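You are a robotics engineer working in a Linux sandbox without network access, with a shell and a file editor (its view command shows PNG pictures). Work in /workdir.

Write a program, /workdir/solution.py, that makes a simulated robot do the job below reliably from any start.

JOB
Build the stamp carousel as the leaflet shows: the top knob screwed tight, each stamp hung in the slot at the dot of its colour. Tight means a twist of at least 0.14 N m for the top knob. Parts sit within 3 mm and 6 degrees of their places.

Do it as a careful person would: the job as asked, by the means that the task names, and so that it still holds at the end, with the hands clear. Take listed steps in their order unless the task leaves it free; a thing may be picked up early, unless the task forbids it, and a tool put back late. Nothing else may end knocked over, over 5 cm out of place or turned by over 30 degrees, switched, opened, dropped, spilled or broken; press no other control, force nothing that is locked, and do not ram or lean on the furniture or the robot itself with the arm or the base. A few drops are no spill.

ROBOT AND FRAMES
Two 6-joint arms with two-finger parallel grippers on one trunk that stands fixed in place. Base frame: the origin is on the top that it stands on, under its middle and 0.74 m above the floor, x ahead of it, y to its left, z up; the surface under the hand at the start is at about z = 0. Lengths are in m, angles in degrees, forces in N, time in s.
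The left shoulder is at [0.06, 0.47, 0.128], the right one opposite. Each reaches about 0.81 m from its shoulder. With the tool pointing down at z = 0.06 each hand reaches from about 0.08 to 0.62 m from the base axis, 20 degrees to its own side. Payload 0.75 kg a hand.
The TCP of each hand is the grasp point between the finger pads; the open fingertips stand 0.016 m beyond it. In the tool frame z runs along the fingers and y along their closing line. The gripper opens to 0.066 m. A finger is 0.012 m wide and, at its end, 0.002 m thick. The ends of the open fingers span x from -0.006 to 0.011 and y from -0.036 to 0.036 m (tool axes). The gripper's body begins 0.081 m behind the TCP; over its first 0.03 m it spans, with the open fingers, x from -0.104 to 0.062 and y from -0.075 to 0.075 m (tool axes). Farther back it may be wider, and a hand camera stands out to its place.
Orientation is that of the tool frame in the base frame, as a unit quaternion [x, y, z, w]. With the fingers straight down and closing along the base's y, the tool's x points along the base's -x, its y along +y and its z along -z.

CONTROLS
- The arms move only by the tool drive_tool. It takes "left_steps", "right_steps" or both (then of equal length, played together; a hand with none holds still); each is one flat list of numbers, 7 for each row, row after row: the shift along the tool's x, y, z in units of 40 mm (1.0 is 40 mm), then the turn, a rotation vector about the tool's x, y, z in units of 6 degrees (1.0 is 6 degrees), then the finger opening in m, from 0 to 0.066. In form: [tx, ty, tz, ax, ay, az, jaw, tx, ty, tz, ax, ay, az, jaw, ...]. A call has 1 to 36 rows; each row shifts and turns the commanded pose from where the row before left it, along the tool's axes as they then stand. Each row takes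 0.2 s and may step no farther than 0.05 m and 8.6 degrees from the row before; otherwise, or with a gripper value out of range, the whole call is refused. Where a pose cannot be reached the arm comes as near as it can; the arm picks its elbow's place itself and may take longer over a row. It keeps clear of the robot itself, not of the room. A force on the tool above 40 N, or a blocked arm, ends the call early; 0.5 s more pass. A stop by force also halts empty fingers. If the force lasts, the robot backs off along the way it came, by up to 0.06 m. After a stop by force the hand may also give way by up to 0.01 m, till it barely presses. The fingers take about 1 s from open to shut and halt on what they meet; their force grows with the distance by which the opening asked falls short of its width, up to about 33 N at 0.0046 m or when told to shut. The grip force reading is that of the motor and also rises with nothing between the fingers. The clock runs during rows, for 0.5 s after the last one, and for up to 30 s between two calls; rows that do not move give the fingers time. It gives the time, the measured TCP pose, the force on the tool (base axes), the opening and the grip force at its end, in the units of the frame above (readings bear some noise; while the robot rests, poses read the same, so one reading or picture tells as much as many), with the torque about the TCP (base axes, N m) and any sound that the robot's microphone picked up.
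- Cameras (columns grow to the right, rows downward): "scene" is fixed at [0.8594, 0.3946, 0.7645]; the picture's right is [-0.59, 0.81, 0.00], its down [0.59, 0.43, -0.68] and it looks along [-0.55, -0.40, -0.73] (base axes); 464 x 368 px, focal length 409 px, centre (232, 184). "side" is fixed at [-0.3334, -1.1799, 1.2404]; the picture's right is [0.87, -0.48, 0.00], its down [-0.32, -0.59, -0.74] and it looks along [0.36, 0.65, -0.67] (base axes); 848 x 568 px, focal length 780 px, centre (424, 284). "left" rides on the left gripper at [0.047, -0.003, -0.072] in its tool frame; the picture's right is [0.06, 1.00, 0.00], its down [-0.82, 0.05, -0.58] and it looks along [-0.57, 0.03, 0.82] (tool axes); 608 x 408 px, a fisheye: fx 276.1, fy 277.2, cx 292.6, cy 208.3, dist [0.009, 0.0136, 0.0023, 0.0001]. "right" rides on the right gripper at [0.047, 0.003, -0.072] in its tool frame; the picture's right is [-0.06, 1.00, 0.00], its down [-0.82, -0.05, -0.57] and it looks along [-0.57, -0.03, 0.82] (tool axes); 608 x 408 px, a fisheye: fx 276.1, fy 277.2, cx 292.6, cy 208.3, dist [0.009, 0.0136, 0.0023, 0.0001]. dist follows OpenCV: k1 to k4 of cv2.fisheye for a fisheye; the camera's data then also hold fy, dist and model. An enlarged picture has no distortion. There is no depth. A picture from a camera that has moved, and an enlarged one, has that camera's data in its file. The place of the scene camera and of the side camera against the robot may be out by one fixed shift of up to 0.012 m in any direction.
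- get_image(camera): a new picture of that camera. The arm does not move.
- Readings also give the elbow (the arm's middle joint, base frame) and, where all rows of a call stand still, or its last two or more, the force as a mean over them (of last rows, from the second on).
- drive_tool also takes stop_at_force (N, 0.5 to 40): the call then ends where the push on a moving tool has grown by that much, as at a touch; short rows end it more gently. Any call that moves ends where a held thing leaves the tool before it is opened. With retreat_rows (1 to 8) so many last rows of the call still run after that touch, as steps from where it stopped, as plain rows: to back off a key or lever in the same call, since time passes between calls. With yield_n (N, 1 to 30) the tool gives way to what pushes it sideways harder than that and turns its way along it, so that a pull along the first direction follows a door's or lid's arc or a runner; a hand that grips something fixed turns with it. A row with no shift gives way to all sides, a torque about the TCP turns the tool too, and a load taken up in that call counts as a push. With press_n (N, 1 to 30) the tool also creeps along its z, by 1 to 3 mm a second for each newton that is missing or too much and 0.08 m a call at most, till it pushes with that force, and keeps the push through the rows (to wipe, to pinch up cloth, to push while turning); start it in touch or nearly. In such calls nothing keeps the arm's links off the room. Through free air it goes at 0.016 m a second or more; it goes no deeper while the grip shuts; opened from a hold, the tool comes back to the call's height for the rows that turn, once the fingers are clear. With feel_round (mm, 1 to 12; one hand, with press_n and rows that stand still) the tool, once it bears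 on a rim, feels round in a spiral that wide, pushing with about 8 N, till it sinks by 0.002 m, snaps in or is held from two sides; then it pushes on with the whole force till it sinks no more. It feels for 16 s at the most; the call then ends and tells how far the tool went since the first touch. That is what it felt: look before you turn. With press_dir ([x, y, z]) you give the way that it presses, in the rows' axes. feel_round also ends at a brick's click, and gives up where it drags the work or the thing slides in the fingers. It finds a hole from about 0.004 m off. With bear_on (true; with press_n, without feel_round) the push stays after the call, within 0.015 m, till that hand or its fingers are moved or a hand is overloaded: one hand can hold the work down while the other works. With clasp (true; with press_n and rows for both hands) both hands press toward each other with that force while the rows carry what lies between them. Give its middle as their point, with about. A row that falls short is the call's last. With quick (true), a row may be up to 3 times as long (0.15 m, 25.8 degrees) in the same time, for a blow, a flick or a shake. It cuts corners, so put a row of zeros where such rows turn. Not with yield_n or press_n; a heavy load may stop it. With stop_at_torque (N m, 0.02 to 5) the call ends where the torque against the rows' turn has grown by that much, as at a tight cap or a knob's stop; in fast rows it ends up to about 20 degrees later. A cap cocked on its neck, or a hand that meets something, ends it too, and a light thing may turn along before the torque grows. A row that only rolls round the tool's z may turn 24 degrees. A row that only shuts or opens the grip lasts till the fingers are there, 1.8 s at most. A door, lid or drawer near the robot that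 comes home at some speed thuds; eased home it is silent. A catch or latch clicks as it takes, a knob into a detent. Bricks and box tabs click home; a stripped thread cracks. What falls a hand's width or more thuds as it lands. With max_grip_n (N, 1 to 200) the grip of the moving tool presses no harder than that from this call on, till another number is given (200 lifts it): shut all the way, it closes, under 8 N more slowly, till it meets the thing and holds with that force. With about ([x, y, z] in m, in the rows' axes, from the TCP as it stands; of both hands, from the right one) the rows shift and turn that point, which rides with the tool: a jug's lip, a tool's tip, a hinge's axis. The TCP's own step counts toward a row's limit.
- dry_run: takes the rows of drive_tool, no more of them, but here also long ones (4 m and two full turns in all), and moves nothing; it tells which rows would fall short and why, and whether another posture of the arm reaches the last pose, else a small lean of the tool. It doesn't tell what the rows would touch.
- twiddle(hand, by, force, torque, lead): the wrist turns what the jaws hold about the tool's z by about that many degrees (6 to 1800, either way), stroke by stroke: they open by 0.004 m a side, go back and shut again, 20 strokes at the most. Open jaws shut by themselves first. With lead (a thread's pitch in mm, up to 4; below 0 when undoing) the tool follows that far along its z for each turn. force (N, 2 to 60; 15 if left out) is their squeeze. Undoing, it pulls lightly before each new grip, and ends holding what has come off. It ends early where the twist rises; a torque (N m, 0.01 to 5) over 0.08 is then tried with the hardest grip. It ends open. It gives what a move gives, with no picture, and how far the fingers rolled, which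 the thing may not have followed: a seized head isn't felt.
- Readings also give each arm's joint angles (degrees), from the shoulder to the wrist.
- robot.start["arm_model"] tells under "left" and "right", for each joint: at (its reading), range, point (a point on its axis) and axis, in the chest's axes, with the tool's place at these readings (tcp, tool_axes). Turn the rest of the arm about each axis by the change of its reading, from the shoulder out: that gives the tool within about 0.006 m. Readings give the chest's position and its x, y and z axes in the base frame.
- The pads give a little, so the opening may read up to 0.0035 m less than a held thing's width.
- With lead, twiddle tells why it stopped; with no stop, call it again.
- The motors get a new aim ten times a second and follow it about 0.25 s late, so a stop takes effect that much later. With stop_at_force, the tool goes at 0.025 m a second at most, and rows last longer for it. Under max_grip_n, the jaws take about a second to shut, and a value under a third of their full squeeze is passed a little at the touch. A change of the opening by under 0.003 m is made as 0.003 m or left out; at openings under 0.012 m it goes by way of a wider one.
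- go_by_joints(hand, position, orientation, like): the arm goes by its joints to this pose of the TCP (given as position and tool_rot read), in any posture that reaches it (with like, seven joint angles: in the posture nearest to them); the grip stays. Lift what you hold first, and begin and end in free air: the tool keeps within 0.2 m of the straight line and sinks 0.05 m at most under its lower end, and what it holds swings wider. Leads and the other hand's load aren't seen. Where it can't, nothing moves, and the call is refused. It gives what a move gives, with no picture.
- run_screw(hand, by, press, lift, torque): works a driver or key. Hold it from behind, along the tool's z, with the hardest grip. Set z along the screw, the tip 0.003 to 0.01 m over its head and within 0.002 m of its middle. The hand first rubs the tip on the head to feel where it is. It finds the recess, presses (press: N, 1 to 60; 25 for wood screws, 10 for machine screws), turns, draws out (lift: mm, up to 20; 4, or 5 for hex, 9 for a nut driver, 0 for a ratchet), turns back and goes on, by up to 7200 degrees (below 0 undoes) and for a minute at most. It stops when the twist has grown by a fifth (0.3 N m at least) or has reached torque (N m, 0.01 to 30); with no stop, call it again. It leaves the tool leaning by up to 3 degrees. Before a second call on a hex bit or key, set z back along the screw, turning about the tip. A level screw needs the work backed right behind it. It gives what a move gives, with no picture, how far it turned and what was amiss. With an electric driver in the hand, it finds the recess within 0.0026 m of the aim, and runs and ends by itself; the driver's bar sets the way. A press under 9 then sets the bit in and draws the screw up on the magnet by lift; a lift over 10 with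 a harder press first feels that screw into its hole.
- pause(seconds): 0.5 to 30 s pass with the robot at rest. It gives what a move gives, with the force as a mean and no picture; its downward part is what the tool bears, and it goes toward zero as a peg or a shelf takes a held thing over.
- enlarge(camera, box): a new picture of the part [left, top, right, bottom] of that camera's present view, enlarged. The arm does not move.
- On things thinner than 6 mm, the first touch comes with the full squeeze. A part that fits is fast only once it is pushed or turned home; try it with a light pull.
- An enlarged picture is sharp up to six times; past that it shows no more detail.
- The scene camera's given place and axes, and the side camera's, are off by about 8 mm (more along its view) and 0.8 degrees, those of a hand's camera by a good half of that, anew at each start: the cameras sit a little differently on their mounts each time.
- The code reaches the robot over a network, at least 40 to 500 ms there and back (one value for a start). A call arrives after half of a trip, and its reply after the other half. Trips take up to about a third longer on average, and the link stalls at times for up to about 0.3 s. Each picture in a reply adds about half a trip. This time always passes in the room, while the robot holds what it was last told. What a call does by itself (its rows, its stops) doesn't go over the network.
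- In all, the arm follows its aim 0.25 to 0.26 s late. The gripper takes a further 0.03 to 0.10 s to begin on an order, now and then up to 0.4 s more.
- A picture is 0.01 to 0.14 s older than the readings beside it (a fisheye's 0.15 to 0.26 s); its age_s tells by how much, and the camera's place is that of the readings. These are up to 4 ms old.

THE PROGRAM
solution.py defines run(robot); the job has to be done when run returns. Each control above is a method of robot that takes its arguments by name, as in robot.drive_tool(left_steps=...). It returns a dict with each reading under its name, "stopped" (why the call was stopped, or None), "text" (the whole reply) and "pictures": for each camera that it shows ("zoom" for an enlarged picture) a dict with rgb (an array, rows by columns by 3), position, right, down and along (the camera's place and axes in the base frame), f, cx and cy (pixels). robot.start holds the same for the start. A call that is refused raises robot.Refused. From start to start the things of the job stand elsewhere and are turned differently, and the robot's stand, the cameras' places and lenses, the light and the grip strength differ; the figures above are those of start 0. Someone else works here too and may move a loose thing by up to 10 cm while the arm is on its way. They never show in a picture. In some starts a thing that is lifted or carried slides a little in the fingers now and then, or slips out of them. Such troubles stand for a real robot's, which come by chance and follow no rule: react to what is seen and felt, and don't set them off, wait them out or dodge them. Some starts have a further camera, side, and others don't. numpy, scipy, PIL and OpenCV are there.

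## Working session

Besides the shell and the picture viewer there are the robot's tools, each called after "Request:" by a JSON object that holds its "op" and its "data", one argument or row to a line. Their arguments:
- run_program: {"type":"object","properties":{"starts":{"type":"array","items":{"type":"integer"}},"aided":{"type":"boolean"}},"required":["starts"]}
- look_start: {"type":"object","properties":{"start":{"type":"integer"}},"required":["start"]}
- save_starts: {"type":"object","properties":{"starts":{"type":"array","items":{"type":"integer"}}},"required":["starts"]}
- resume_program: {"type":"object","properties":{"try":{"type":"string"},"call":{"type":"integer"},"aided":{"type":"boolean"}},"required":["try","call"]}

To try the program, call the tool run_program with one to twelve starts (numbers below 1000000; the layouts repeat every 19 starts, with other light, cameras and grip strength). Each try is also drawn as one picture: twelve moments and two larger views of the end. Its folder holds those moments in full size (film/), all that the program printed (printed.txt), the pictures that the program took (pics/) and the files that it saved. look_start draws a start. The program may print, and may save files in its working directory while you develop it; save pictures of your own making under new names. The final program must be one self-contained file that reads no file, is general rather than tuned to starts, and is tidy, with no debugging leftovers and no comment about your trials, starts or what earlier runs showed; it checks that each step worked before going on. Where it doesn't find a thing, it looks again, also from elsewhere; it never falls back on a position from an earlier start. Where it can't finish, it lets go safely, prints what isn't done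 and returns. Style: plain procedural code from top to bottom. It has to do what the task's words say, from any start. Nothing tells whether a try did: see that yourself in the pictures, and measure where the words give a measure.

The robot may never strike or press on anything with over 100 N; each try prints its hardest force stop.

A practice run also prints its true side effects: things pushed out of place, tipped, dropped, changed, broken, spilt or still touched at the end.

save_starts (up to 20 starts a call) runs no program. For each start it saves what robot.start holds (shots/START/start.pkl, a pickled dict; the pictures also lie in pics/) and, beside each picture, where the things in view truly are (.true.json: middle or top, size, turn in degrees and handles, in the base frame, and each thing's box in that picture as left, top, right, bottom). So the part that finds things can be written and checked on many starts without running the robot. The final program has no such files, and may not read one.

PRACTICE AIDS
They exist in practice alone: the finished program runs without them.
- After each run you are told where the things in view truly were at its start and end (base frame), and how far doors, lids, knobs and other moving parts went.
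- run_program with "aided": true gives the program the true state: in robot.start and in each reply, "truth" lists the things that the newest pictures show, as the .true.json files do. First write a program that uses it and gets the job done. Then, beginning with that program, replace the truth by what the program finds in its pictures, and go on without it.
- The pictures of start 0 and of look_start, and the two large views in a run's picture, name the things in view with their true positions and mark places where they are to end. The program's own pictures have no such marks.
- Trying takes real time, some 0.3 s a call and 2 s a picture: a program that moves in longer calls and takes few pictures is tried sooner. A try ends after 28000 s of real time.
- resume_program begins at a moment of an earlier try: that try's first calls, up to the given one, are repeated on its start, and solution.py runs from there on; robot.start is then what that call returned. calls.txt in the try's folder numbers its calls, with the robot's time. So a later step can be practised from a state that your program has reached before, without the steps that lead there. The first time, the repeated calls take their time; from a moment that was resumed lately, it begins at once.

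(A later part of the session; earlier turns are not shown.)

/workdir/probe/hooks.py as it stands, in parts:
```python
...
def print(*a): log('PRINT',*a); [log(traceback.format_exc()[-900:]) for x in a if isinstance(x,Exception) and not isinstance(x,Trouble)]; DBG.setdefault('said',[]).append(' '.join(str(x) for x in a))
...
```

Request:
{"op": "run_program", "data": {
  "starts": [240,258],
  "aided": true
}}

```text
start 240: the program ran to its end; ended at 1093 s after 620 calls; force stops 0; side effects: none; picture: runs/060_start240/film.png
truly, at the start (base frame, m): carousel foot middle [0.265, -0.04, 0.083], turned -90.0 degrees; chrome column middle [0.301, 0.268, 0.038], turned -109.0 degrees; brass bearing middle [0.355, 0.273, 0.01], turned 157.0 degrees; slotted plate middle [0.213, 0.178, 0.02], turned -109.0 degrees; teal collar middle [0.187, 0.306, 0.018], turned -109.0 degrees; clip dish middle [0.284, -0.481, 0.016], turned 53.0 degrees; round stamp middle [0.3, -0.25, 0.04], turned -90.0 degrees; round stamp middle [0.22, -0.308, 0.04], turned -90.0 degrees; round stamp middle [0.3, -0.366, 0.04], turned -90.0 degrees; round stamp middle [0.22, -0.192, 0.04], turned -90.0 degrees; round stamp middle [0.202, -0.378, 0.04], turned -103.0 degrees; round stamp middle [0.3, -0.308, 0.04], turned -90.0 degrees; round stamp middle [0.22, -0.25, 0.04], turned -90.0 degrees; round stamp middle [0.3, -0.192, 0.04], turned -90.0 degrees; top knob middle [0.22, -0.438, 0.019], turned 0.0 degrees; stamp board middle [0.255, -0.32, 0.004], turned -90.0 degrees
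truly, at the end (base frame, m): carousel foot middle [0.263, -0.042, 0.083], turned -90.0 degrees; chrome column middle [0.263, -0.042, 0.05], turned -110.0 degrees; brass bearing middle [0.263, -0.042, 0.085], turned 142.0 degrees; slotted plate middle [0.263, -0.042, 0.102], turned -141.0 degrees; teal collar middle [0.263, -0.042, 0.124], turned -161.0 degrees; clip dish middle [0.263, -0.043, 0.144], turned -178.0 degrees; round stamp middle [0.216, -0.082, 0.083], turned -97.0 degrees; round stamp middle [0.257, -0.104, 0.083], turned -54.0 degrees; round stamp middle [0.303, -0.089, 0.083], turned 14.0 degrees; round stamp middle [0.326, -0.05, 0.083], turned 25.0 degrees; round stamp middle [0.31, -0.003, 0.083], turned 74.0 degrees; round stamp middle [0.27, 0.018, 0.083], turned 140.0 degrees; round stamp middle [0.225, 0.004, 0.083], turned 158.0 degrees; round stamp middle [0.201, -0.035, 0.083], turned -148.0 degrees; top knob middle [0.263, -0.042, 0.166], turned -75.0 degrees; stamp board middle [0.255, -0.32, 0.004], turned -90.0 degrees
Trying again: right hand out of reach, approached as far as the arm can | Trying again: right hand out of reach, approached as far as the arm can | The carousel is built.

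start 258: the program ran to its end; ended at 1155 s after 576 calls; force stops 0; side effects: none; picture: runs/060_start258/film.png
truly, at the start (base frame, m): carousel foot middle [0.365, 0.01, 0.083], turned -90.0 degrees; chrome column middle [0.394, 0.404, 0.01], turned 177.0 degrees; brass bearing middle [0.341, 0.325, 0.013], turned -87.0 degrees; slotted plate middle [0.353, 0.213, 0.02], turned -87.0 degrees; teal collar middle [0.281, 0.322, 0.018], turned -87.0 degrees; clip dish middle [0.4, -0.388, 0.018], turned -90.0 degrees; round stamp middle [0.4, -0.2, 0.04], turned -90.0 degrees; round stamp middle [0.32, -0.258, 0.04], turned -90.0 degrees; round stamp middle [0.505, -0.277, 0.013], turned -89.0 degrees; round stamp middle [0.32, -0.142, 0.04], turned -90.0 degrees; round stamp middle [0.305, -0.325, 0.04], turned 44.0 degrees; round stamp middle [0.4, -0.258, 0.04], turned -90.0 degrees; round stamp middle [0.32, -0.2, 0.04], turned -90.0 degrees; round stamp middle [0.4, -0.142, 0.04], turned -90.0 degrees; top knob middle [0.32, -0.388, 0.019], turned 0.0 degrees; carousel parts board middle [0.345, 0.245, 0.004], turned -87.0 degrees
truly, at the end (base frame, m): carousel foot middle [0.233, -0.051, 0.083], turned -94.0 degrees; chrome column middle [0.233, -0.051, 0.05], turned -28.0 degrees; brass bearing middle [0.234, -0.052, 0.085], turned -47.0 degrees; slotted plate middle [0.234, -0.051, 0.102], turned -138.0 degrees; teal collar middle [0.234, -0.052, 0.124], turned -161.0 degrees; clip dish middle [0.234, -0.052, 0.144], turned -78.0 degrees; round stamp middle [0.188, -0.092, 0.083], turned -85.0 degrees; round stamp middle [0.23, -0.113, 0.083], turned -46.0 degrees; round stamp middle [0.274, -0.097, 0.083], turned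 106.0 degrees; round stamp middle [0.297, -0.056, 0.083], turned -16.0 degrees; round stamp middle [0.282, -0.01, 0.083], turned -124.0 degrees; round stamp middle [0.239, 0.012, 0.083], turned 140.0 degrees; round stamp middle [0.193, -0.003, 0.083], turned 174.0 degrees; round stamp middle [0.172, -0.046, 0.083], turned -140.0 degrees; top knob middle [0.233, -0.051, 0.166], turned 14.0 degrees; stamp board middle [0.355, -0.27, 0.004], turned -90.0 degrees
The carousel is built.
```

```bash
cd /workdir && cat src/*.py > solution.py && cp solution.py dev/solution_061.py && awk 'length>120' solution.py | wc -l && python -c "import ast;ast.parse(open('solution.py').read())"; df -h /workdir | tail -1
```

```text
0
/dev/vda        252G   11G   71G  14% /
```

Request:
{"op": "run_program", "data": {
  "starts": [266,267,268,269,270,271,272,273,274,275],
  "aided": false
}}

```text
start 266: the program ran to its end; ended at 1168 s after 657 calls; force stops 0; side effects: none; picture: runs/061_start266/film.png
truly, at the start (base frame, m): carousel foot middle [0.365, -0.04, 0.083], turned -90.0 degrees; chrome column middle [0.417, 0.337, 0.038], turned -154.0 degrees; brass bearing middle [0.461, 0.354, 0.005], turned -52.0 degrees; slotted plate middle [0.325, 0.228, 0.02], turned -94.0 degrees; teal collar middle [0.266, 0.345, 0.018], turned -94.0 degrees; clip dish middle [0.389, -0.438, 0.018], turned -134.0 degrees; round stamp middle [0.4, -0.25, 0.04], turned -90.0 degrees; round stamp middle [0.3, -0.336, 0.04], turned 42.0 degrees; round stamp middle [0.4, -0.366, 0.04], turned -90.0 degrees; round stamp middle [0.32, -0.192, 0.04], turned -90.0 degrees; round stamp middle [0.223, -0.407, 0.013], turned -67.0 degrees; round stamp middle [0.493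, -0.308, 0.013], turned 87.0 degrees; round stamp middle [0.32, -0.25, 0.04], turned -90.0 degrees; round stamp middle [0.4, -0.192, 0.04], turned -90.0 degrees; top knob middle [0.32, -0.438, 0.019], turned 0.0 degrees; leaflet middle [0.609, -0.03, 0.133], turned -91.0 degrees
truly, at the end (base frame, m): carousel foot middle [0.247, -0.045, 0.083], turned -96.0 degrees; chrome column middle [0.248, -0.045, 0.05], turned 141.0 degrees; brass bearing middle [0.248, -0.045, 0.085], turned -112.0 degrees; slotted plate middle [0.248, -0.045, 0.102], turned -138.0 degrees; teal collar middle [0.248, -0.045, 0.124], turned -177.0 degrees; clip dish middle [0.248, -0.045, 0.144], turned -124.0 degrees; round stamp middle [0.203, -0.086, 0.083], turned -85.0 degrees; round stamp middle [0.243, -0.106, 0.083], turned 102.0 degrees; round stamp middle [0.287, -0.091, 0.083], turned 26.0 degrees; round stamp middle [0.31, -0.049, 0.083], turned 42.0 degrees; round stamp middle [0.294, -0.005, 0.083], turned -16.0 degrees; round stamp middle [0.253, 0.019, 0.083], turned 92.0 degrees; round stamp middle [0.207, 0.003, 0.083], turned 177.0 degrees; round stamp middle [0.186, -0.04, 0.083], turned -139.0 degrees; top knob middle [0.247, -0.045, 0.166], turned 54.0 degrees; stamp board middle [0.355, -0.32, 0.004], turned -90.0 degrees
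Trying again: the collar is not where it was
The carousel is built.

start 267: the program ran to its end; ended at 1054 s after 621 calls; force stops 0; side effects: none; picture: runs/061_start267/film.png
truly, at the start (base frame, m): carousel foot middle [0.265, 0.01, 0.083], turned -90.0 degrees; chrome column middle [0.286, 0.317, 0.038], turned -89.0 degrees; brass bearing middle [0.226, 0.316, 0.013], turned -89.0 degrees; slotted plate middle [0.233, 0.203, 0.02], turned -89.0 degrees; teal collar middle [0.166, 0.315, 0.018], turned -89.0 degrees; clip dish middle [0.329, -0.39, 0.018], turned -93.0 degrees; round stamp middle [0.3, -0.2, 0.04], turned -90.0 degrees; round stamp middle [0.22, -0.258, 0.04], turned -90.0 degrees; round stamp middle [0.393, -0.317, 0.013], turned 93.0 degrees; round stamp middle [0.22, -0.142, 0.04], turned -90.0 degrees; round stamp middle [0.212, -0.326, 0.04], turned 88.0 degrees; round stamp middle [0.34, -0.256, 0.04], turned 107.0 degrees; round stamp middle [0.22, -0.2, 0.04], turned -90.0 degrees; round stamp middle [0.3, -0.142, 0.04], turned -90.0 degrees; top knob middle [0.264, -0.386, 0.019], turned -165.0 degrees; leaflet middle [0.474, -0.052, 0.133], turned -91.0 degrees
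truly, at the end (base frame, m): carousel foot middle [0.228, -0.02, 0.083], turned -91.0 degrees; chrome column middle [0.228, -0.02, 0.05], turned -128.0 degrees; brass bearing middle [0.228, -0.02, 0.085], turned -26.0 degrees; slotted plate middle [0.228, -0.02, 0.102], turned -133.0 degrees; teal collar middle [0.228, -0.02, 0.124], turned -136.0 degrees; clip dish middle [0.228, -0.02, 0.144], turned -82.0 degrees; round stamp middle [0.186, -0.064, 0.083], turned -85.0 degrees; round stamp middle [0.229, -0.082, 0.083], turned -46.0 degrees; round stamp middle [0.273, -0.062, 0.083], turned -19.0 degrees; round stamp middle [0.29, -0.018, 0.083], turned -25.0 degrees; round stamp middle [0.27, 0.025, 0.083], turned -89.0 degrees; round stamp middle [0.225, 0.042, 0.083], turned -31.0 degrees; round stamp middle [0.183, 0.022, 0.083], turned 163.0 degrees; round stamp middle [0.165, -0.021, 0.083], turned -140.0 degrees; top knob middle [0.228, -0.02, 0.166], turned -125.0 degrees; stamp board middle [0.255, -0.27, 0.004], turned -90.0 degrees
The carousel is built.

start 268: the program ran to its end; ended at 1252 s after 638 calls; force stops 0; side effects: none; picture: runs/061_start268/film.png
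truly, at the start (base frame, m): carousel foot middle [0.365, 0.01, 0.083], turned -90.0 degrees; chrome column middle [0.452, 0.353, 0.01], turned 99.0 degrees; brass bearing middle [0.374, 0.396, 0.011], turned -66.0 degrees; slotted plate middle [0.343, 0.228, 0.02], turned -82.0 degrees; teal collar middle [0.261, 0.33, 0.018], turned -82.0 degrees; clip dish middle [0.448, -0.399, 0.018], turned -139.0 degrees; round stamp middle [0.4, -0.2, 0.04], turned -90.0 degrees; round stamp middle [0.32, -0.258, 0.04], turned -90.0 degrees; round stamp middle [0.428, -0.316, 0.04], turned 124.0 degrees; round stamp middle [0.32, -0.142, 0.04], turned -90.0 degrees; round stamp middle [0.32, -0.316, 0.04], turned -90.0 degrees; round stamp middle [0.438, -0.25, 0.04], turned 134.0 degrees; round stamp middle [0.32, -0.2, 0.04], turned -90.0 degrees; round stamp middle [0.4, -0.142, 0.04], turned -90.0 degrees; top knob middle [0.325, -0.372, 0.019], turned 60.0 degrees; carousel parts board middle [0.332, 0.259, 0.004], turned -82.0 degrees
truly, at the end (base frame, m): carousel foot middle [0.228, -0.035, 0.083], turned -88.0 degrees; chrome column middle [0.229, -0.035, 0.05], turned -176.0 degrees; brass bearing middle [0.229, -0.035, 0.085], turned 145.0 degrees; slotted plate middle [0.229, -0.035, 0.102], turned -136.0 degrees; teal collar middle [0.229, -0.035, 0.124], turned -133.0 degrees; clip dish middle [0.229, -0.035, 0.144], turned -103.0 degrees; round stamp middle [0.185, -0.078, 0.083], turned -85.0 degrees; round stamp middle [0.228, -0.096, 0.083], turned -42.0 degrees; round stamp middle [0.273, -0.079, 0.083], turned -118.0 degrees; round stamp middle [0.291, -0.036, 0.083], turned 40.0 degrees; round stamp middle [0.273, 0.008, 0.083], turned 105.0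 degrees; round stamp middle [0.23, 0.026, 0.083], turned 10.0 degrees; round stamp middle [0.186, 0.01, 0.083], turned 178.0 degrees; round stamp middle [0.167, -0.033, 0.083], turned -136.0 degrees; top knob middle [0.228, -0.035, 0.166], turned 70.0 degrees; stamp board middle [0.355, -0.27, 0.004], turned -90.0 degrees
Trying again: stopped in row 6 (left hand): the held thing left the tool; the commanded pose is now the measured one
The carousel is built.

start 269: the program ran to its end; ended at 1182 s after 565 calls; force stops 0; side effects: none; picture: runs/061_start269/film.png
truly, at the start (base frame, m): carousel foot middle [0.365, 0.01, 0.083], turned -90.0 degrees; chrome column middle [0.418, 0.372, 0.038], turned 144.0 degrees; brass bearing middle [0.352, 0.355, 0.013], turned -93.0 degrees; slotted plate middle [0.353, 0.242, 0.02], turned -93.0 degrees; teal collar middle [0.292, 0.358, 0.018], turned -93.0 degrees; clip dish middle [0.4, -0.388, 0.018], turned -90.0 degrees; round stamp middle [0.4, -0.2, 0.04], turned -90.0 degrees; round stamp middle [0.32, -0.258, 0.04], turned -90.0 degrees; round stamp middle [0.371, -0.312, 0.04], turned -94.0 degrees; round stamp middle [0.32, -0.142, 0.04], turned -90.0 degrees; round stamp middle [0.32, -0.316, 0.04], turned -90.0 degrees; round stamp middle [0.504, -0.27, 0.013], turned 92.0 degrees; round stamp middle [0.32, -0.2, 0.04], turned -90.0 degrees; round stamp middle [0.4, -0.142, 0.04], turned -90.0 degrees; top knob middle [0.339, -0.377, 0.019], turned 44.0 degrees; leaflet middle [0.604, 0.0, 0.133], turned -89.0 degrees
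truly, at the end (base frame, m): carousel foot middle [0.236, -0.049, 0.083], turned -108.0 degrees; chrome column middle [0.237, -0.049, 0.05], turned 81.0 degrees; brass bearing middle [0.237, -0.049, 0.085], turned -62.0 degrees; slotted plate middle [0.237, -0.048, 0.102], turned -136.0 degrees; teal collar middle [0.237, -0.049, 0.124], turned -151.0 degrees; clip dish middle [0.237, -0.049, 0.144], turned -53.0 degrees; round stamp middle [0.192, -0.091, 0.083], turned -83.0 degrees; round stamp middle [0.236, -0.109, 0.083], turned -44.0 degrees; round stamp middle [0.279, -0.092, 0.083], turned 6.0 degrees; round stamp middle [0.299, -0.05, 0.083], turned -15.0 degrees; round stamp middle [0.283, -0.005, 0.083], turned 103.0 degrees; round stamp middle [0.239, 0.015, 0.083], turned 114.0 degrees; round stamp middle [0.194, -0.002, 0.083], turned 180.0 degrees; round stamp middle [0.176, -0.046, 0.083], turned -141.0 degrees; top knob middle [0.236, -0.049, 0.166], turned 30.0 degrees; carousel parts board middle [0.348, 0.275, 0.004], turned -93.0 degrees
The carousel is built.

start 270: the program ran to its end; ended at 1016 s after 593 calls; force stops 0; side effects: none; picture: runs/061_start270/film.png
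truly, at the start (base frame, m): carousel foot middle [0.365, 0.01, 0.083], turned -90.0 degrees; chrome column middle [0.4, 0.351, 0.038], turned 49.0 degrees; brass bearing middle [0.353, 0.329, 0.013], turned -93.0 degrees; slotted plate middle [0.353, 0.216, 0.02], turned -93.0 degrees; teal collar middle [0.293, 0.333, 0.018], turned -93.0 degrees; clip dish middle [0.449, -0.383, 0.017], turned -173.0 degrees; round stamp middle [0.4, -0.2, 0.04], turned -90.0 degrees; round stamp middle [0.273, -0.247, 0.04], turned -19.0 degrees; round stamp middle [0.4, -0.316, 0.04], turned -90.0 degrees; round stamp middle [0.32, -0.142, 0.04], turned -90.0 degrees; round stamp middle [0.228, -0.396, 0.032], turned -30.0 degrees; round stamp middle [0.4, -0.258, 0.04], turned -90.0 degrees; round stamp middle [0.32, -0.2, 0.04], turned -90.0 degrees; round stamp middle [0.4, -0.142, 0.04], turned -90.0 degrees; top knob middle [0.374, -0.401, 0.019], turned 19.0 degrees; stamp board middle [0.355, -0.27, 0.004], turned -90.0 degrees
truly, at the end (base frame, m): carousel foot middle [0.231, -0.047, 0.083], turned -94.0 degrees; chrome column middle [0.232, -0.047, 0.05], turned 12.0 degrees; brass bearing middle [0.232, -0.047, 0.085], turned -50.0 degrees; slotted plate middle [0.232, -0.047, 0.102], turned -136.0 degrees; teal collar middle [0.232, -0.047, 0.124], turned -149.0 degrees; clip dish middle [0.232, -0.047, 0.144], turned -114.0 degrees; round stamp middle [0.188, -0.09, 0.083], turned -90.0 degrees; round stamp middle [0.232, -0.108, 0.083], turned 22.0 degrees; round stamp middle [0.274, -0.091, 0.083], turned 15.0 degrees; round stamp middle [0.294, -0.048, 0.083], turned -12.0 degrees; round stamp middle [0.276, -0.003, 0.083], turned 173.0 degrees;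 round stamp middle [0.233, 0.014, 0.083], turned 148.0 degrees; round stamp middle [0.189, -0.004, 0.083], turned 170.0 degrees; round stamp middle [0.168, -0.045, 0.083], turned -143.0 degrees; top knob middle [0.231, -0.047, 0.166], turned 68.0 degrees; stamp board middle [0.355, -0.27, 0.004], turned -90.0 degrees
The plate is not in its place yet.
The carousel is built.

start 271: the program ran to its end; ended at 1029 s after 581 calls; force stops 0; side effects: none; picture: runs/061_start271/film.png
truly, at the start (base frame, m): carousel foot middle [0.365, 0.01, 0.083], turned -90.0 degrees; chrome column middle [0.404, 0.335, 0.038], turned -10.0 degrees; brass bearing middle [0.461, 0.343, 0.011], turned 151.0 degrees; slotted plate middle [0.339, 0.225, 0.02], turned -100.0 degrees; teal collar middle [0.294, 0.348, 0.018], turned -100.0 degrees; clip dish middle [0.4, -0.388, 0.018], turned -90.0 degrees; round stamp middle [0.4, -0.2, 0.04], turned -90.0 degrees; round stamp middle [0.32, -0.258, 0.04], turned -90.0 degrees; round stamp middle [0.338, -0.306, 0.04], turned -107.0 degrees; round stamp middle [0.32, -0.142, 0.04], turned -90.0 degrees; round stamp middle [0.27, -0.31, 0.04], turned -146.0 degrees; round stamp middle [0.433, -0.269, 0.04], turned 69.0 degrees; round stamp middle [0.32, -0.2, 0.04], turned -90.0 degrees; round stamp middle [0.4, -0.142, 0.04], turned -90.0 degrees; top knob middle [0.32, -0.388, 0.019], turned 0.0 degrees; stamp board middle [0.355, -0.27, 0.004], turned -90.0 degrees
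truly, at the end (base frame, m): carousel foot middle [0.23, -0.034, 0.083], turned -93.0 degrees; chrome column middle [0.23, -0.034, 0.05], turned -60.0 degrees; brass bearing middle [0.23, -0.034, 0.085], turned 122.0 degrees; slotted plate middle [0.23, -0.034, 0.102], turned -133.0 degrees; teal collar middle [0.23, -0.034, 0.124], turned -155.0 degrees; clip dish middle [0.23, -0.033, 0.144], turned -46.0 degrees; round stamp middle [0.19, -0.079, 0.083], turned -81.0 degrees; round stamp middle [0.234, -0.095, 0.083], turned -36.0 degrees; round stamp middle [0.275, -0.075, 0.083], turned 5.0 degrees; round stamp middle [0.293, -0.031, 0.083], turned 43.0 degrees; round stamp middle [0.272, 0.013, 0.083], turned 42.0 degrees; round stamp middle [0.227, 0.028, 0.083], turned -46.0 degrees; round stamp middle [0.184, 0.01, 0.083], turned 179.0 degrees; round stamp middle [0.168, -0.035, 0.083], turned -134.0 degrees; top knob middle [0.23, -0.034, 0.166], turned 59.0 degrees; stamp board middle [0.355, -0.27, 0.004], turned -90.0 degrees
The carousel is built.

start 272: the program ran to its end; ended at 1250 s after 658 calls; force stops 0; side effects: none; picture: runs/061_start272/film.png
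truly, at the start (base frame, m): carousel foot middle [0.315, -0.04, 0.083], turned -90.0 degrees; chrome column middle [0.339, 0.304, 0.038], turned -56.0 degrees; brass bearing middle [0.401, 0.278, 0.01], turned 79.0 degrees; slotted plate middle [0.289, 0.156, 0.02], turned -94.0 degrees; teal collar middle [0.192, 0.347, 0.009], turned 12.0 degrees; clip dish middle [0.407, -0.349, 0.016], turned -179.0 degrees; round stamp middle [0.35, -0.25, 0.04], turned -90.0 degrees; round stamp middle [0.219, -0.296, 0.04], turned -150.0 degrees; round stamp middle [0.312, -0.394, 0.04], turned -23.0 degrees; round stamp middle [0.27, -0.192, 0.04], turned -90.0 degrees; round stamp middle [0.252, -0.37, 0.04], turned 96.0 degrees; round stamp middle [0.442, -0.305, 0.013], turned -115.0 degrees; round stamp middle [0.27, -0.25, 0.04], turned -90.0 degrees; round stamp middle [0.35, -0.192, 0.04], turned -90.0 degrees; top knob middle [0.444, -0.452, 0.011], turned -127.0 degrees; leaflet middle [0.558, -0.075, 0.133], turned -91.0 degrees
truly, at the end (base frame, m): carousel foot middle [0.24, -0.046, 0.083], turned -94.0 degrees; chrome column middle [0.24, -0.046, 0.05], turned -104.0 degrees; brass bearing middle [0.24, -0.046, 0.085], turned 32.0 degrees; slotted plate middle [0.24, -0.046, 0.102], turned -134.0 degrees; teal collar middle [0.24, -0.046, 0.124], turned -1.0 degrees; clip dish middle [0.24, -0.046, 0.144], turned 177.0 degrees; round stamp middle [0.197, -0.09, 0.083], turned -73.0 degrees; round stamp middle [0.241, -0.108, 0.083], turned -103.0 degrees; round stamp middle [0.283, -0.089, 0.083], turned 99.0 degrees; round stamp middle [0.303, -0.047, 0.083], turned 44.0 degrees; round stamp middle [0.283, -0.003, 0.083], turned -68.0 degrees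; round stamp middle [0.238, 0.015, 0.083], turned 6.0 degrees; round stamp middle [0.196, -0.004, 0.083], turned 176.0 degrees; round stamp middle [0.178, -0.046, 0.083], turned -132.0 degrees; top knob middle [0.24, -0.046, 0.166], turned 131.0 degrees; stamp board middle [0.305, -0.32, 0.004], turned -90.0 degrees
The carousel is built.

start 273: the program ran to its end; ended at 1174 s after 603 calls; force stops 0; side effects: none; picture: runs/061_start273/film.png
truly, at the start (base frame, m): carousel foot middle [0.265, -0.04, 0.083], turned -90.0 degrees; chrome column middle [0.299, 0.303, 0.038], turned -92.0 degrees; brass bearing middle [0.32, 0.358, 0.01], turned -89.0 degrees; slotted plate middle [0.24, 0.192, 0.02], turned -92.0 degrees; teal collar middle [0.179, 0.308, 0.018], turned -92.0 degrees; clip dish middle [0.3, -0.438, 0.018], turned -90.0 degrees; round stamp middle [0.3, -0.25, 0.04], turned -90.0 degrees; round stamp middle [0.22, -0.308, 0.04], turned -90.0 degrees; round stamp middle [0.323, -0.379, 0.04], turned 8.0 degrees; round stamp middle [0.22, -0.192, 0.04], turned -90.0 degrees; round stamp middle [0.12, -0.345, 0.013], turned 66.0 degrees; round stamp middle [0.332, -0.31, 0.04], turned -9.0 degrees; round stamp middle [0.22, -0.25, 0.04], turned -90.0 degrees; round stamp middle [0.3, -0.192, 0.04], turned -90.0 degrees; top knob middle [0.22, -0.438, 0.019], turned 0.0 degrees; leaflet middle [0.486, -0.154, 0.133], turned -95.0 degrees
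truly, at the end (base frame, m): carousel foot middle [0.266, -0.041, 0.083], turned -94.0 degrees; chrome column middle [0.267, -0.041, 0.05], turned -140.0 degrees; brass bearing middle [0.267, -0.041, 0.085], turned 146.0 degrees; slotted plate middle [0.267, -0.041, 0.102], turned -138.0 degrees; teal collar middle [0.267, -0.041, 0.124], turned -136.0 degrees; clip dish middle [0.266, -0.041, 0.144], turned -96.0 degrees; round stamp middle [0.222, -0.082, 0.083], turned -91.0 degrees; round stamp middle [0.264, -0.102, 0.083], turned -48.0 degrees; round stamp middle [0.308, -0.086, 0.083], turned 133.0 degrees; round stamp middle [0.329, -0.044, 0.083], turned 30.0 degrees; round stamp middle [0.314, 0.0, 0.083], turned -37.0 degrees; round stamp middle [0.27, 0.021, 0.083], turned -127.0 degrees; round stamp middle [0.225, 0.007, 0.083], turned 174.0 degrees; round stamp middle [0.205, -0.037, 0.083], turned -143.0 degrees; top knob middle [0.266, -0.041, 0.166], turned 34.0 degrees; stamp board middle [0.255, -0.32, 0.004], turned -90.0 degrees
Trying again: the collar is not where it was
The carousel is built.

start 274: the program ran to its end; ended at 1266 s after 711 calls; force stops 0; side effects: none; picture: runs/061_start274/film.png
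truly, at the start (base frame, m): carousel foot middle [0.315, -0.04, 0.083], turned -90.0 degrees; chrome column middle [0.364, 0.311, 0.038], turned -83.0 degrees; brass bearing middle [0.37, 0.361, 0.011], turned 8.0 degrees; slotted plate middle [0.26, 0.218, 0.02], turned -103.0 degrees; teal collar middle [0.219, 0.36, 0.018], turned 150.0 degrees; clip dish middle [0.353, -0.447, 0.018], turned 24.0 degrees; round stamp middle [0.35, -0.25, 0.04], turned -90.0 degrees; round stamp middle [0.27, -0.308, 0.04], turned -90.0 degrees; round stamp middle [0.449, -0.361, 0.013], turned 82.0 degrees; round stamp middle [0.27, -0.192, 0.04], turned -90.0 degrees; round stamp middle [0.27, -0.366, 0.04], turned -90.0 degrees; round stamp middle [0.327, -0.348, 0.04], turned -155.0 degrees; round stamp middle [0.27, -0.25, 0.04], turned -90.0 degrees; round stamp middle [0.35, -0.192, 0.04], turned -90.0 degrees; top knob middle [0.288, -0.44, 0.019], turned 79.0 degrees; leaflet middle [0.555, -0.04, 0.133], turned -90.0 degrees
truly, at the end (base frame, m): carousel foot middle [0.238, -0.045, 0.083], turned -103.0 degrees; chrome column middle [0.239, -0.045, 0.05], turned -103.0 degrees; brass bearing middle [0.239, -0.045, 0.085], turned -123.0 degrees; slotted plate middle [0.239, -0.045, 0.102], turned -133.0 degrees; teal collar middle [0.239, -0.044, 0.124], turned -173.0 degrees; clip dish middle [0.239, -0.044, 0.144], turned 69.0 degrees; round stamp middle [0.197, -0.089, 0.083], turned -81.0 degrees; round stamp middle [0.24, -0.106, 0.083], turned -36.0 degrees; round stamp middle [0.284, -0.086, 0.083], turned 31.0 degrees; round stamp middle [0.301, -0.044, 0.083], turned 39.0 degrees; round stamp middle [0.283, 0.001, 0.083], turned 104.0 degrees;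 round stamp middle [0.238, 0.019, 0.083], turned 89.0 degrees; round stamp middle [0.194, 0.0, 0.083], turned 173.0 degrees; round stamp middle [0.177, -0.045, 0.083], turned -143.0 degrees; top knob middle [0.238, -0.045, 0.166], turned 135.0 degrees; stamp board middle [0.305, -0.32, 0.004], turned -90.0 degrees
Trying again: the column does not go over the rod
Trying again: the rod is not where it was
The carousel is built.

start 275: the program ran to its end; ended at 1036 s after 619 calls; force stops 0; side effects: none; picture: runs/061_start275/film.png
truly, at the start (base frame, m): carousel foot middle [0.315, -0.04, 0.083], turned -90.0 degrees; chrome column middle [0.344, 0.311, 0.038], turned -2.0 degrees; brass bearing middle [0.395, 0.355, 0.005], turned -12.0 degrees; slotted plate middle [0.31, 0.175, 0.02], turned -85.0 degrees; teal collar middle [0.234, 0.282, 0.018], turned -85.0 degrees; clip dish middle [0.332, -0.474, 0.017], turned 106.0 degrees; round stamp middle [0.35, -0.25, 0.04], turned -90.0 degrees; round stamp middle [0.27, -0.308, 0.04], turned -90.0 degrees; round stamp middle [0.315, -0.356, 0.04], turned 178.0 degrees; round stamp middle [0.27, -0.192, 0.04], turned -90.0 degrees; round stamp middle [0.248, -0.381, 0.04], turned -138.0 degrees; round stamp middle [0.394, -0.308, 0.04], turned 38.0 degrees; round stamp middle [0.27, -0.25, 0.04], turned -90.0 degrees; round stamp middle [0.35, -0.192, 0.04], turned -90.0 degrees; top knob middle [0.27, -0.438, 0.019], turned 0.0 degrees; stamp board middle [0.305, -0.32, 0.004], turned -90.0 degrees
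truly, at the end (base frame, m): carousel foot middle [0.24, -0.05, 0.083], turned -95.0 degrees; chrome column middle [0.24, -0.05, 0.05], turned -30.0 degrees; brass bearing middle [0.24, -0.05, 0.085], turned -75.0 degrees; slotted plate middle [0.24, -0.05, 0.102], turned -137.0 degrees; teal collar middle [0.24, -0.05, 0.124], turned -136.0 degrees; clip dish middle [0.24, -0.05, 0.144], turned -136.0 degrees; round stamp middle [0.196, -0.092, 0.083], turned -78.0 degrees; round stamp middle [0.238, -0.111, 0.083], turned -34.0 degrees; round stamp middle [0.282, -0.094, 0.083], turned -70.0 degrees; round stamp middle [0.303, -0.051, 0.083], turned 33.0 degrees; round stamp middle [0.285, -0.01, 0.083], turned 57.0 degrees; round stamp middle [0.242, 0.01, 0.083], turned -82.0 degrees; round stamp middle [0.198, -0.006, 0.083], turned -180.0 degrees; round stamp middle [0.177, -0.047, 0.083], turned -137.0 degrees; top knob middle [0.24, -0.05, 0.166], turned 113.0 degrees; stamp board middle [0.305, -0.32, 0.004], turned -90.0 degrees
The carousel is built.
```

```bash
cd /workdir; cat > t103.py <<'E'
import numpy as np
D={266:([.248,-.045],-138,[[0.203,-0.086],[0.243,-0.106],[0.287,-0.091],[0.31,-0.049],[0.294,-0.005],[0.253,0.019],[0.207,0.003],[0.186,-0.04]]),
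267:([.228,-.02],-133,[[0.186,-0.064],[0.229,-0.082],[0.273,-0.062],[0.29,-0.018],[0.27,0.025],[0.225,0.042],[0.183,0.022],[0.165,-0.021]]),
268:([.229,-.035],-136,[[0.185,-0.078],[0.228,-0.096],[0.273,-0.079],[0.291,-0.036],[0.273,0.008],[0.23,0.026],[0.186,0.01],[0.167,-0.033]]),
269:([.237,-.048],-136,[[0.192,-0.091],[0.236,-0.109],[0.279,-0.092],[0.299,-0.05],[0.283,-0.005],[0.239,0.015],[0.194,-0.002],[0.176,-0.046]]),
270:([.232,-.047],-136,[[0.188,-0.09],[0.232,-0.108],[0.274,-0.091],[0.294,-0.048],[0.276,-0.003],[0.233,0.014],[0.189,-0.004],[0.168,-0.045]]),
271:([.23,-.034],-133,[[0.19,-0.079],[0.234,-0.095],[0.275,-0.075],[0.293,-0.031],[0.272,0.013],[0.227,0.028],[0.184,0.01],[0.168,-0.035]]),
272:([.24,-.046],-134,[[0.197,-0.09],[0.241,-0.108],[0.283,-0.089],[0.303,-0.047],[0.283,-0.003],[0.238,0.015],[0.196,-0.004],[0.178,-0.046]]),
273:([.267,-.041],-138,[[0.222,-0.082],[0.264,-0.102],[0.308,-0.086],[0.329,-0.044],[0.314,0.0],[0.27,0.021],[0.225,0.007],[0.205,-0.037]]),
274:([.239,-.045],-133,[[0.197,-0.089],[0.24,-0.106],[0.284,-0.086],[0.301,-0.044],[0.283,0.001],[0.238,0.019],[0.194,0.0],[0.177,-0.045]]),
275:([.24,-.05],-137,[[0.196,-0.092],[0.238,-0.111],[0.282,-0.094],[0.303,-0.051],[0.285,-0.01],[0.242,0.01],[0.198,-0.006],[0.177,-0.047]])}
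for s,(c,a,P) in D.items():
    P=(np.array(P)-c)*1e3; A=np.radians(a+45*np.arange(8)); u=np.c_[np.cos(A),np.sin(A)]
    print(s,'off',np.round(np.linalg.norm(P-62*u,axis=1),1))
E
python t103.py
python - <<'E'
import cv2,glob,numpy as np
rows=[]
for s,ks in ((266,(2,4,5,6)),(273,(2,4,5,6)),(268,(2,3,4,5)),(274,(2,3,4,5))):
    F=sorted(glob.glob(f'runs/061_start{s}/film/*.png')); r=[]
    for k in ks:
        im=cv2.resize(cv2.imread(F[k]),(400,317))[40:]; cv2.putText(im,f'{s} '+F[k].split('_')[-1][:-4],(4,16),0,.55,(0,255,255),2); r.append(im)
    rows.append(np.hstack(r))
cv2.imwrite('/tmp/a.png',np.vstack(rows))
E
```

```text
266 off [1.2 2.  2.5 0.8 1.5 2.7 2.  1.8]
267 off [1.4 1.2 0.4 0.2 0.4 0.8 0.4 1.6]
268 off [0.6 1.  1.1 0.1 0.6 1.  0.4 0.9]
269 off [0.4 1.  1.2 0.9 1.4 1.4 1.4 1.4]
270 off [0.6 1.5 1.2 0.1 1.1 1.  1.6 2.2]
271 off [2.3 2.1 1.3 1.3 1.7 0.8 1.8 1.2]
272 off [0.6 0.1 1.6 2.3 1.6 1.4 1.2 1.1]
273 off [1.2 0.9 1.2 0.3 1.  0.3 2.  0.8]
274 off [1.4 1.5 1.3 1.2 1.8 2.3 2.7 2.2]
275 off [1.4 1.  1.4 1.6 2.3 2.  1.4 1.3]
```

View /tmp/a.png

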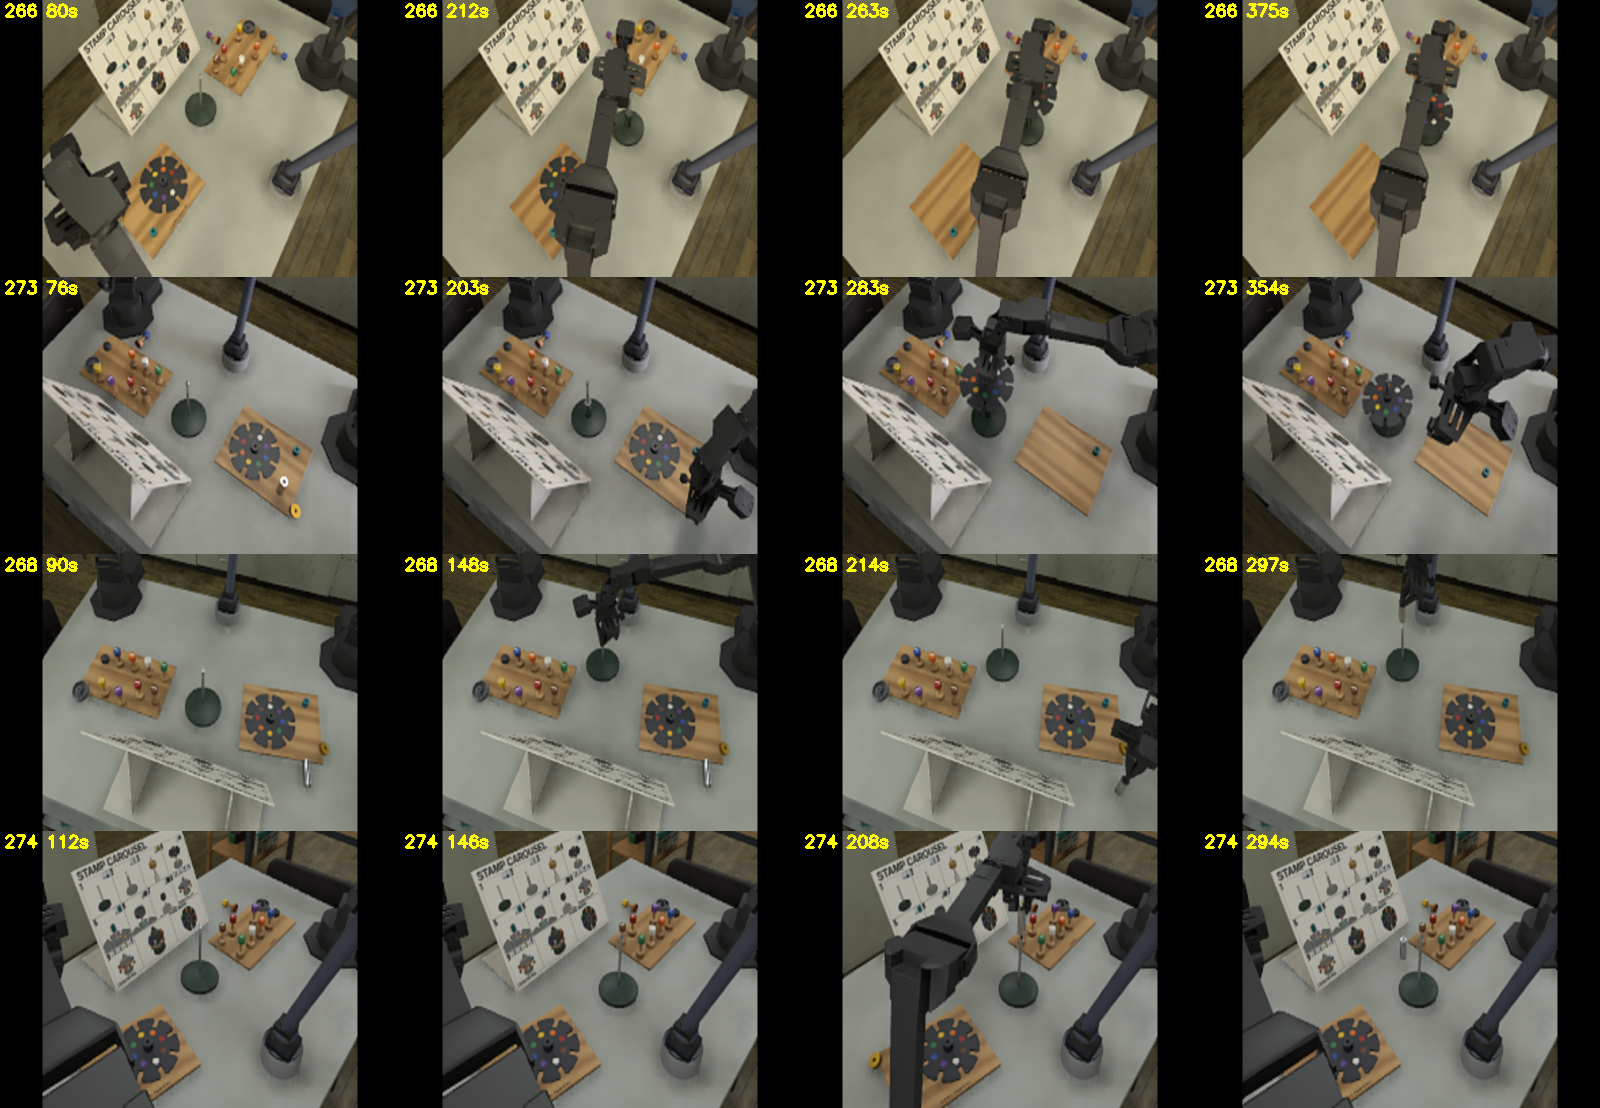

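```bash
cd /workdir && cat t91.py t92.py dev/rep.py t81.py | cut -c1-260; python - <<'E'
import cv2,glob,numpy as np,json
F=sorted(glob.glob('runs/061_start274/pics/*_zoom.png'))[:48]; r=[]
for f in F:
    im=cv2.resize(cv2.imread(f),(160,160),interpolation=cv2.INTER_AREA); cv2.putText(im,f.split('/')[-1][:3],(4,16),0,.5,(0,255,255),2); r.append(im)
cv2.imwrite('/tmp/a.png',np.vstack([np.hstack(r[k:k+10]) for k in range(0,40,10)]))
E
```

```text
"""t91 run call name: replay of a review, with plan"""
from dev.lib import *
run,call,name=sys.argv[1],int(sys.argv[2]),sys.argv[3]
rs=[r for r in views_of(run) if call-int(sys.argv[4] if len(sys.argv)>4 else 16)<r['call']<=call]
vs=[enter(r) for r in rs]; WORLD.pop(name,None); print(len(vs),'views')
plan=plan_of(vs,TABLE_AREA)
for g in candidates(plan,name,2):
    bv=best_views(vs,name,g); m,f=refine(name,g,bv); print(round(m,2),round(quality(None,f,bv,name),2),len(bv),(middle(name,f)/MM).round(),f[:3,2])
find_all(vs,[name],name)
if name in WORLD:
    r=next_carry(name); print(r[0],None if r[0] is None else (r[1][:3,2],r[1][:3,0],None if r[2] is None else r[2][:3,2:].T))
    if r[0]: 
        ARMS[r[0][0]].update(jaw=opening_for(r[0][1]),width=opening_for(r[0][1])); print('route',route(r[0][0],r[1]@pose(-EZ*STAND_OFF)) is not None)
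        hand=r[0][0]; goal=r[1]@pose(-EZ*STAND_OFF); sp=carried_spheres(hand); print(joints_for(hand,goal)/DEG,room(hand,joints_for(hand,goal),sp,WORLD),ARMS[hand]['q']/DEG)
        for h in np.arange(.1,.37,.04):
            r2=raised(hand,goal,h); p2=straight_path(hand,r2,goal) if r2 is not goal else None
            print(h.round(2),r2[:3,3].round(3),None if p2 is None else [round(room(hand,q,sp,WORLD)*1000) for q in p2])
import os; os.environ['OMP_NUM_THREADS']='1'; os.environ['OPENBLAS_NUM_THREADS']='1'
from dev.lib import *
import dev.lib as L
cv2.setNumThreads(1)
for run in sys.argv[1:]:
    d=rundir(run); st=pickle.load(open(d+'/states.pkl','rb')); k=min(st); old=st[k][1]
    rs=[r for r in pickle.load(open(d+'/views0.pkl','rb')) if r['call']<=k]
    vs=[enter(r) for r in rs]
    for h in SIDE: ARMS[h]['mount']=ARMS[h]['given_mount']
    for v in vs: place_camera(v)
    S.look_round=lambda r,h,v=0:[x for x in vs if x['hand']==h]
    t=time.time(); WORLD.clear(); FITTED.clear(); S.survey(None)
    print(run,'%.0fs'%(time.time()-t),{n:(None if n not in WORLD else ((WORLD[n]-old[n])[:3,3]/MM).round(1).tolist()) for n in old if n not in WORLD or np.linalg.norm((WORLD[n]-old[n])[:3,3])>.001 and (n not in EITHER_WAY_UP or np.linalg.norm(middle(n,WORLD[n]
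"""offline replay of an unaided run's fisheye pictures"""
from dev.lib import *
import json,os
def pic(f):
    d=json.load(open(f[:-4]+'.json')); d['rgb']=cv2.imread(f)[...,::-1]; return d
def fish(run,a,b):
    return [(int(f.split('/')[-1].split('_')[0]),f.split('_')[-1][:-4],f) for f in sorted(glob.glob(rundir(run)+'/pics/*.png')) if f.split('_')[-1][:-4] in SIDE and a<=int(f.split('/')[-1].split('_')[0])<=b]
def view(h,f,width=OPEN):
    p=pic(f); ARMS[h]['q']=ideal_joints(h,given_camera(p)@inverse(ARMS[h]['given_mount'])); ARMS[h]['width']=width; return make_view(h,p)
def surveyed(run):
    n=run.split('start')[1]; c=f'/tmp/sv_{run}.pkl'
    if os.path.exists(c):
        a,w,s=pickle.load(open(c,'rb')); ARMS.update(a); WORLD.clear(); WORLD.update(w); SLOTS.update(s); return
    class R: start=pickle.load(open(f'/workdir/shots/{n}/start.pkl','rb'))
    for h in SIDE: set_up_arm(R,h)
    fs=fish(run,1,99)
    S.look_round=lambda r,h,v=0:[view(h,f) for _,hh,f in [x for x in fs if x[1]==h][:7]]
    S.survey(None); pickle.dump((ARMS,WORLD,SLOTS),open(c,'wb'))
from dev.rep import *
run='039_start228'; surveyed(run); print({n:(middle(n,f)/MM).round() for n,f in WORLD.items() if n in STACK})
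WORLD['foot']=pose((.243,-.045,0)); del WORLD['column']
o=S.refine
def rf(n,g,v):
    r=o(n,g,v)
    if n=='column': print('  refine',middle(n,g)/MM,g[:3,2],'->',round(r[0],2),middle(n,r[1])/MM,r[1][:3,2],len(v))
    return r
S.refine=rf
for a,b in ((83,96),(100,115),(119,133),(137,150),(154,168)):
    vs=[view(h,f) for _,h,f in fish(run,a,b)]
    print(a,len(vs),review(vs,'column'),middle('column',WORLD['column'])/MM,WORLD['column'][:3,2])
    try: print(next_carry('column')[0])
    except Trouble as e: print(e)
```

View /tmp/a.png

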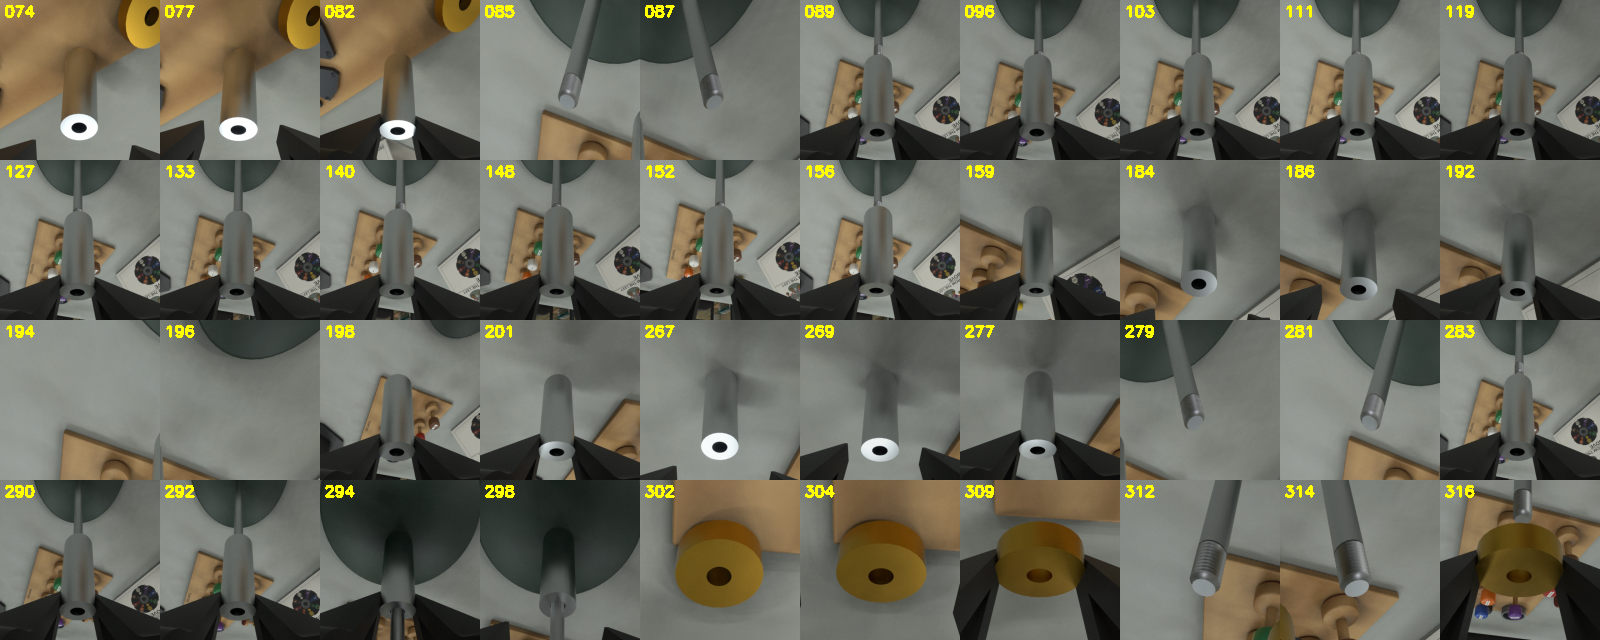

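Request:
{"op": "save_starts", "data": {
  "starts": [274]
}}

```text
shots/274: start.pkl, pics/000_scene.true.json, pics/000_right.true.json, pics/000_left.true.json, pics/000_side.true.json
```

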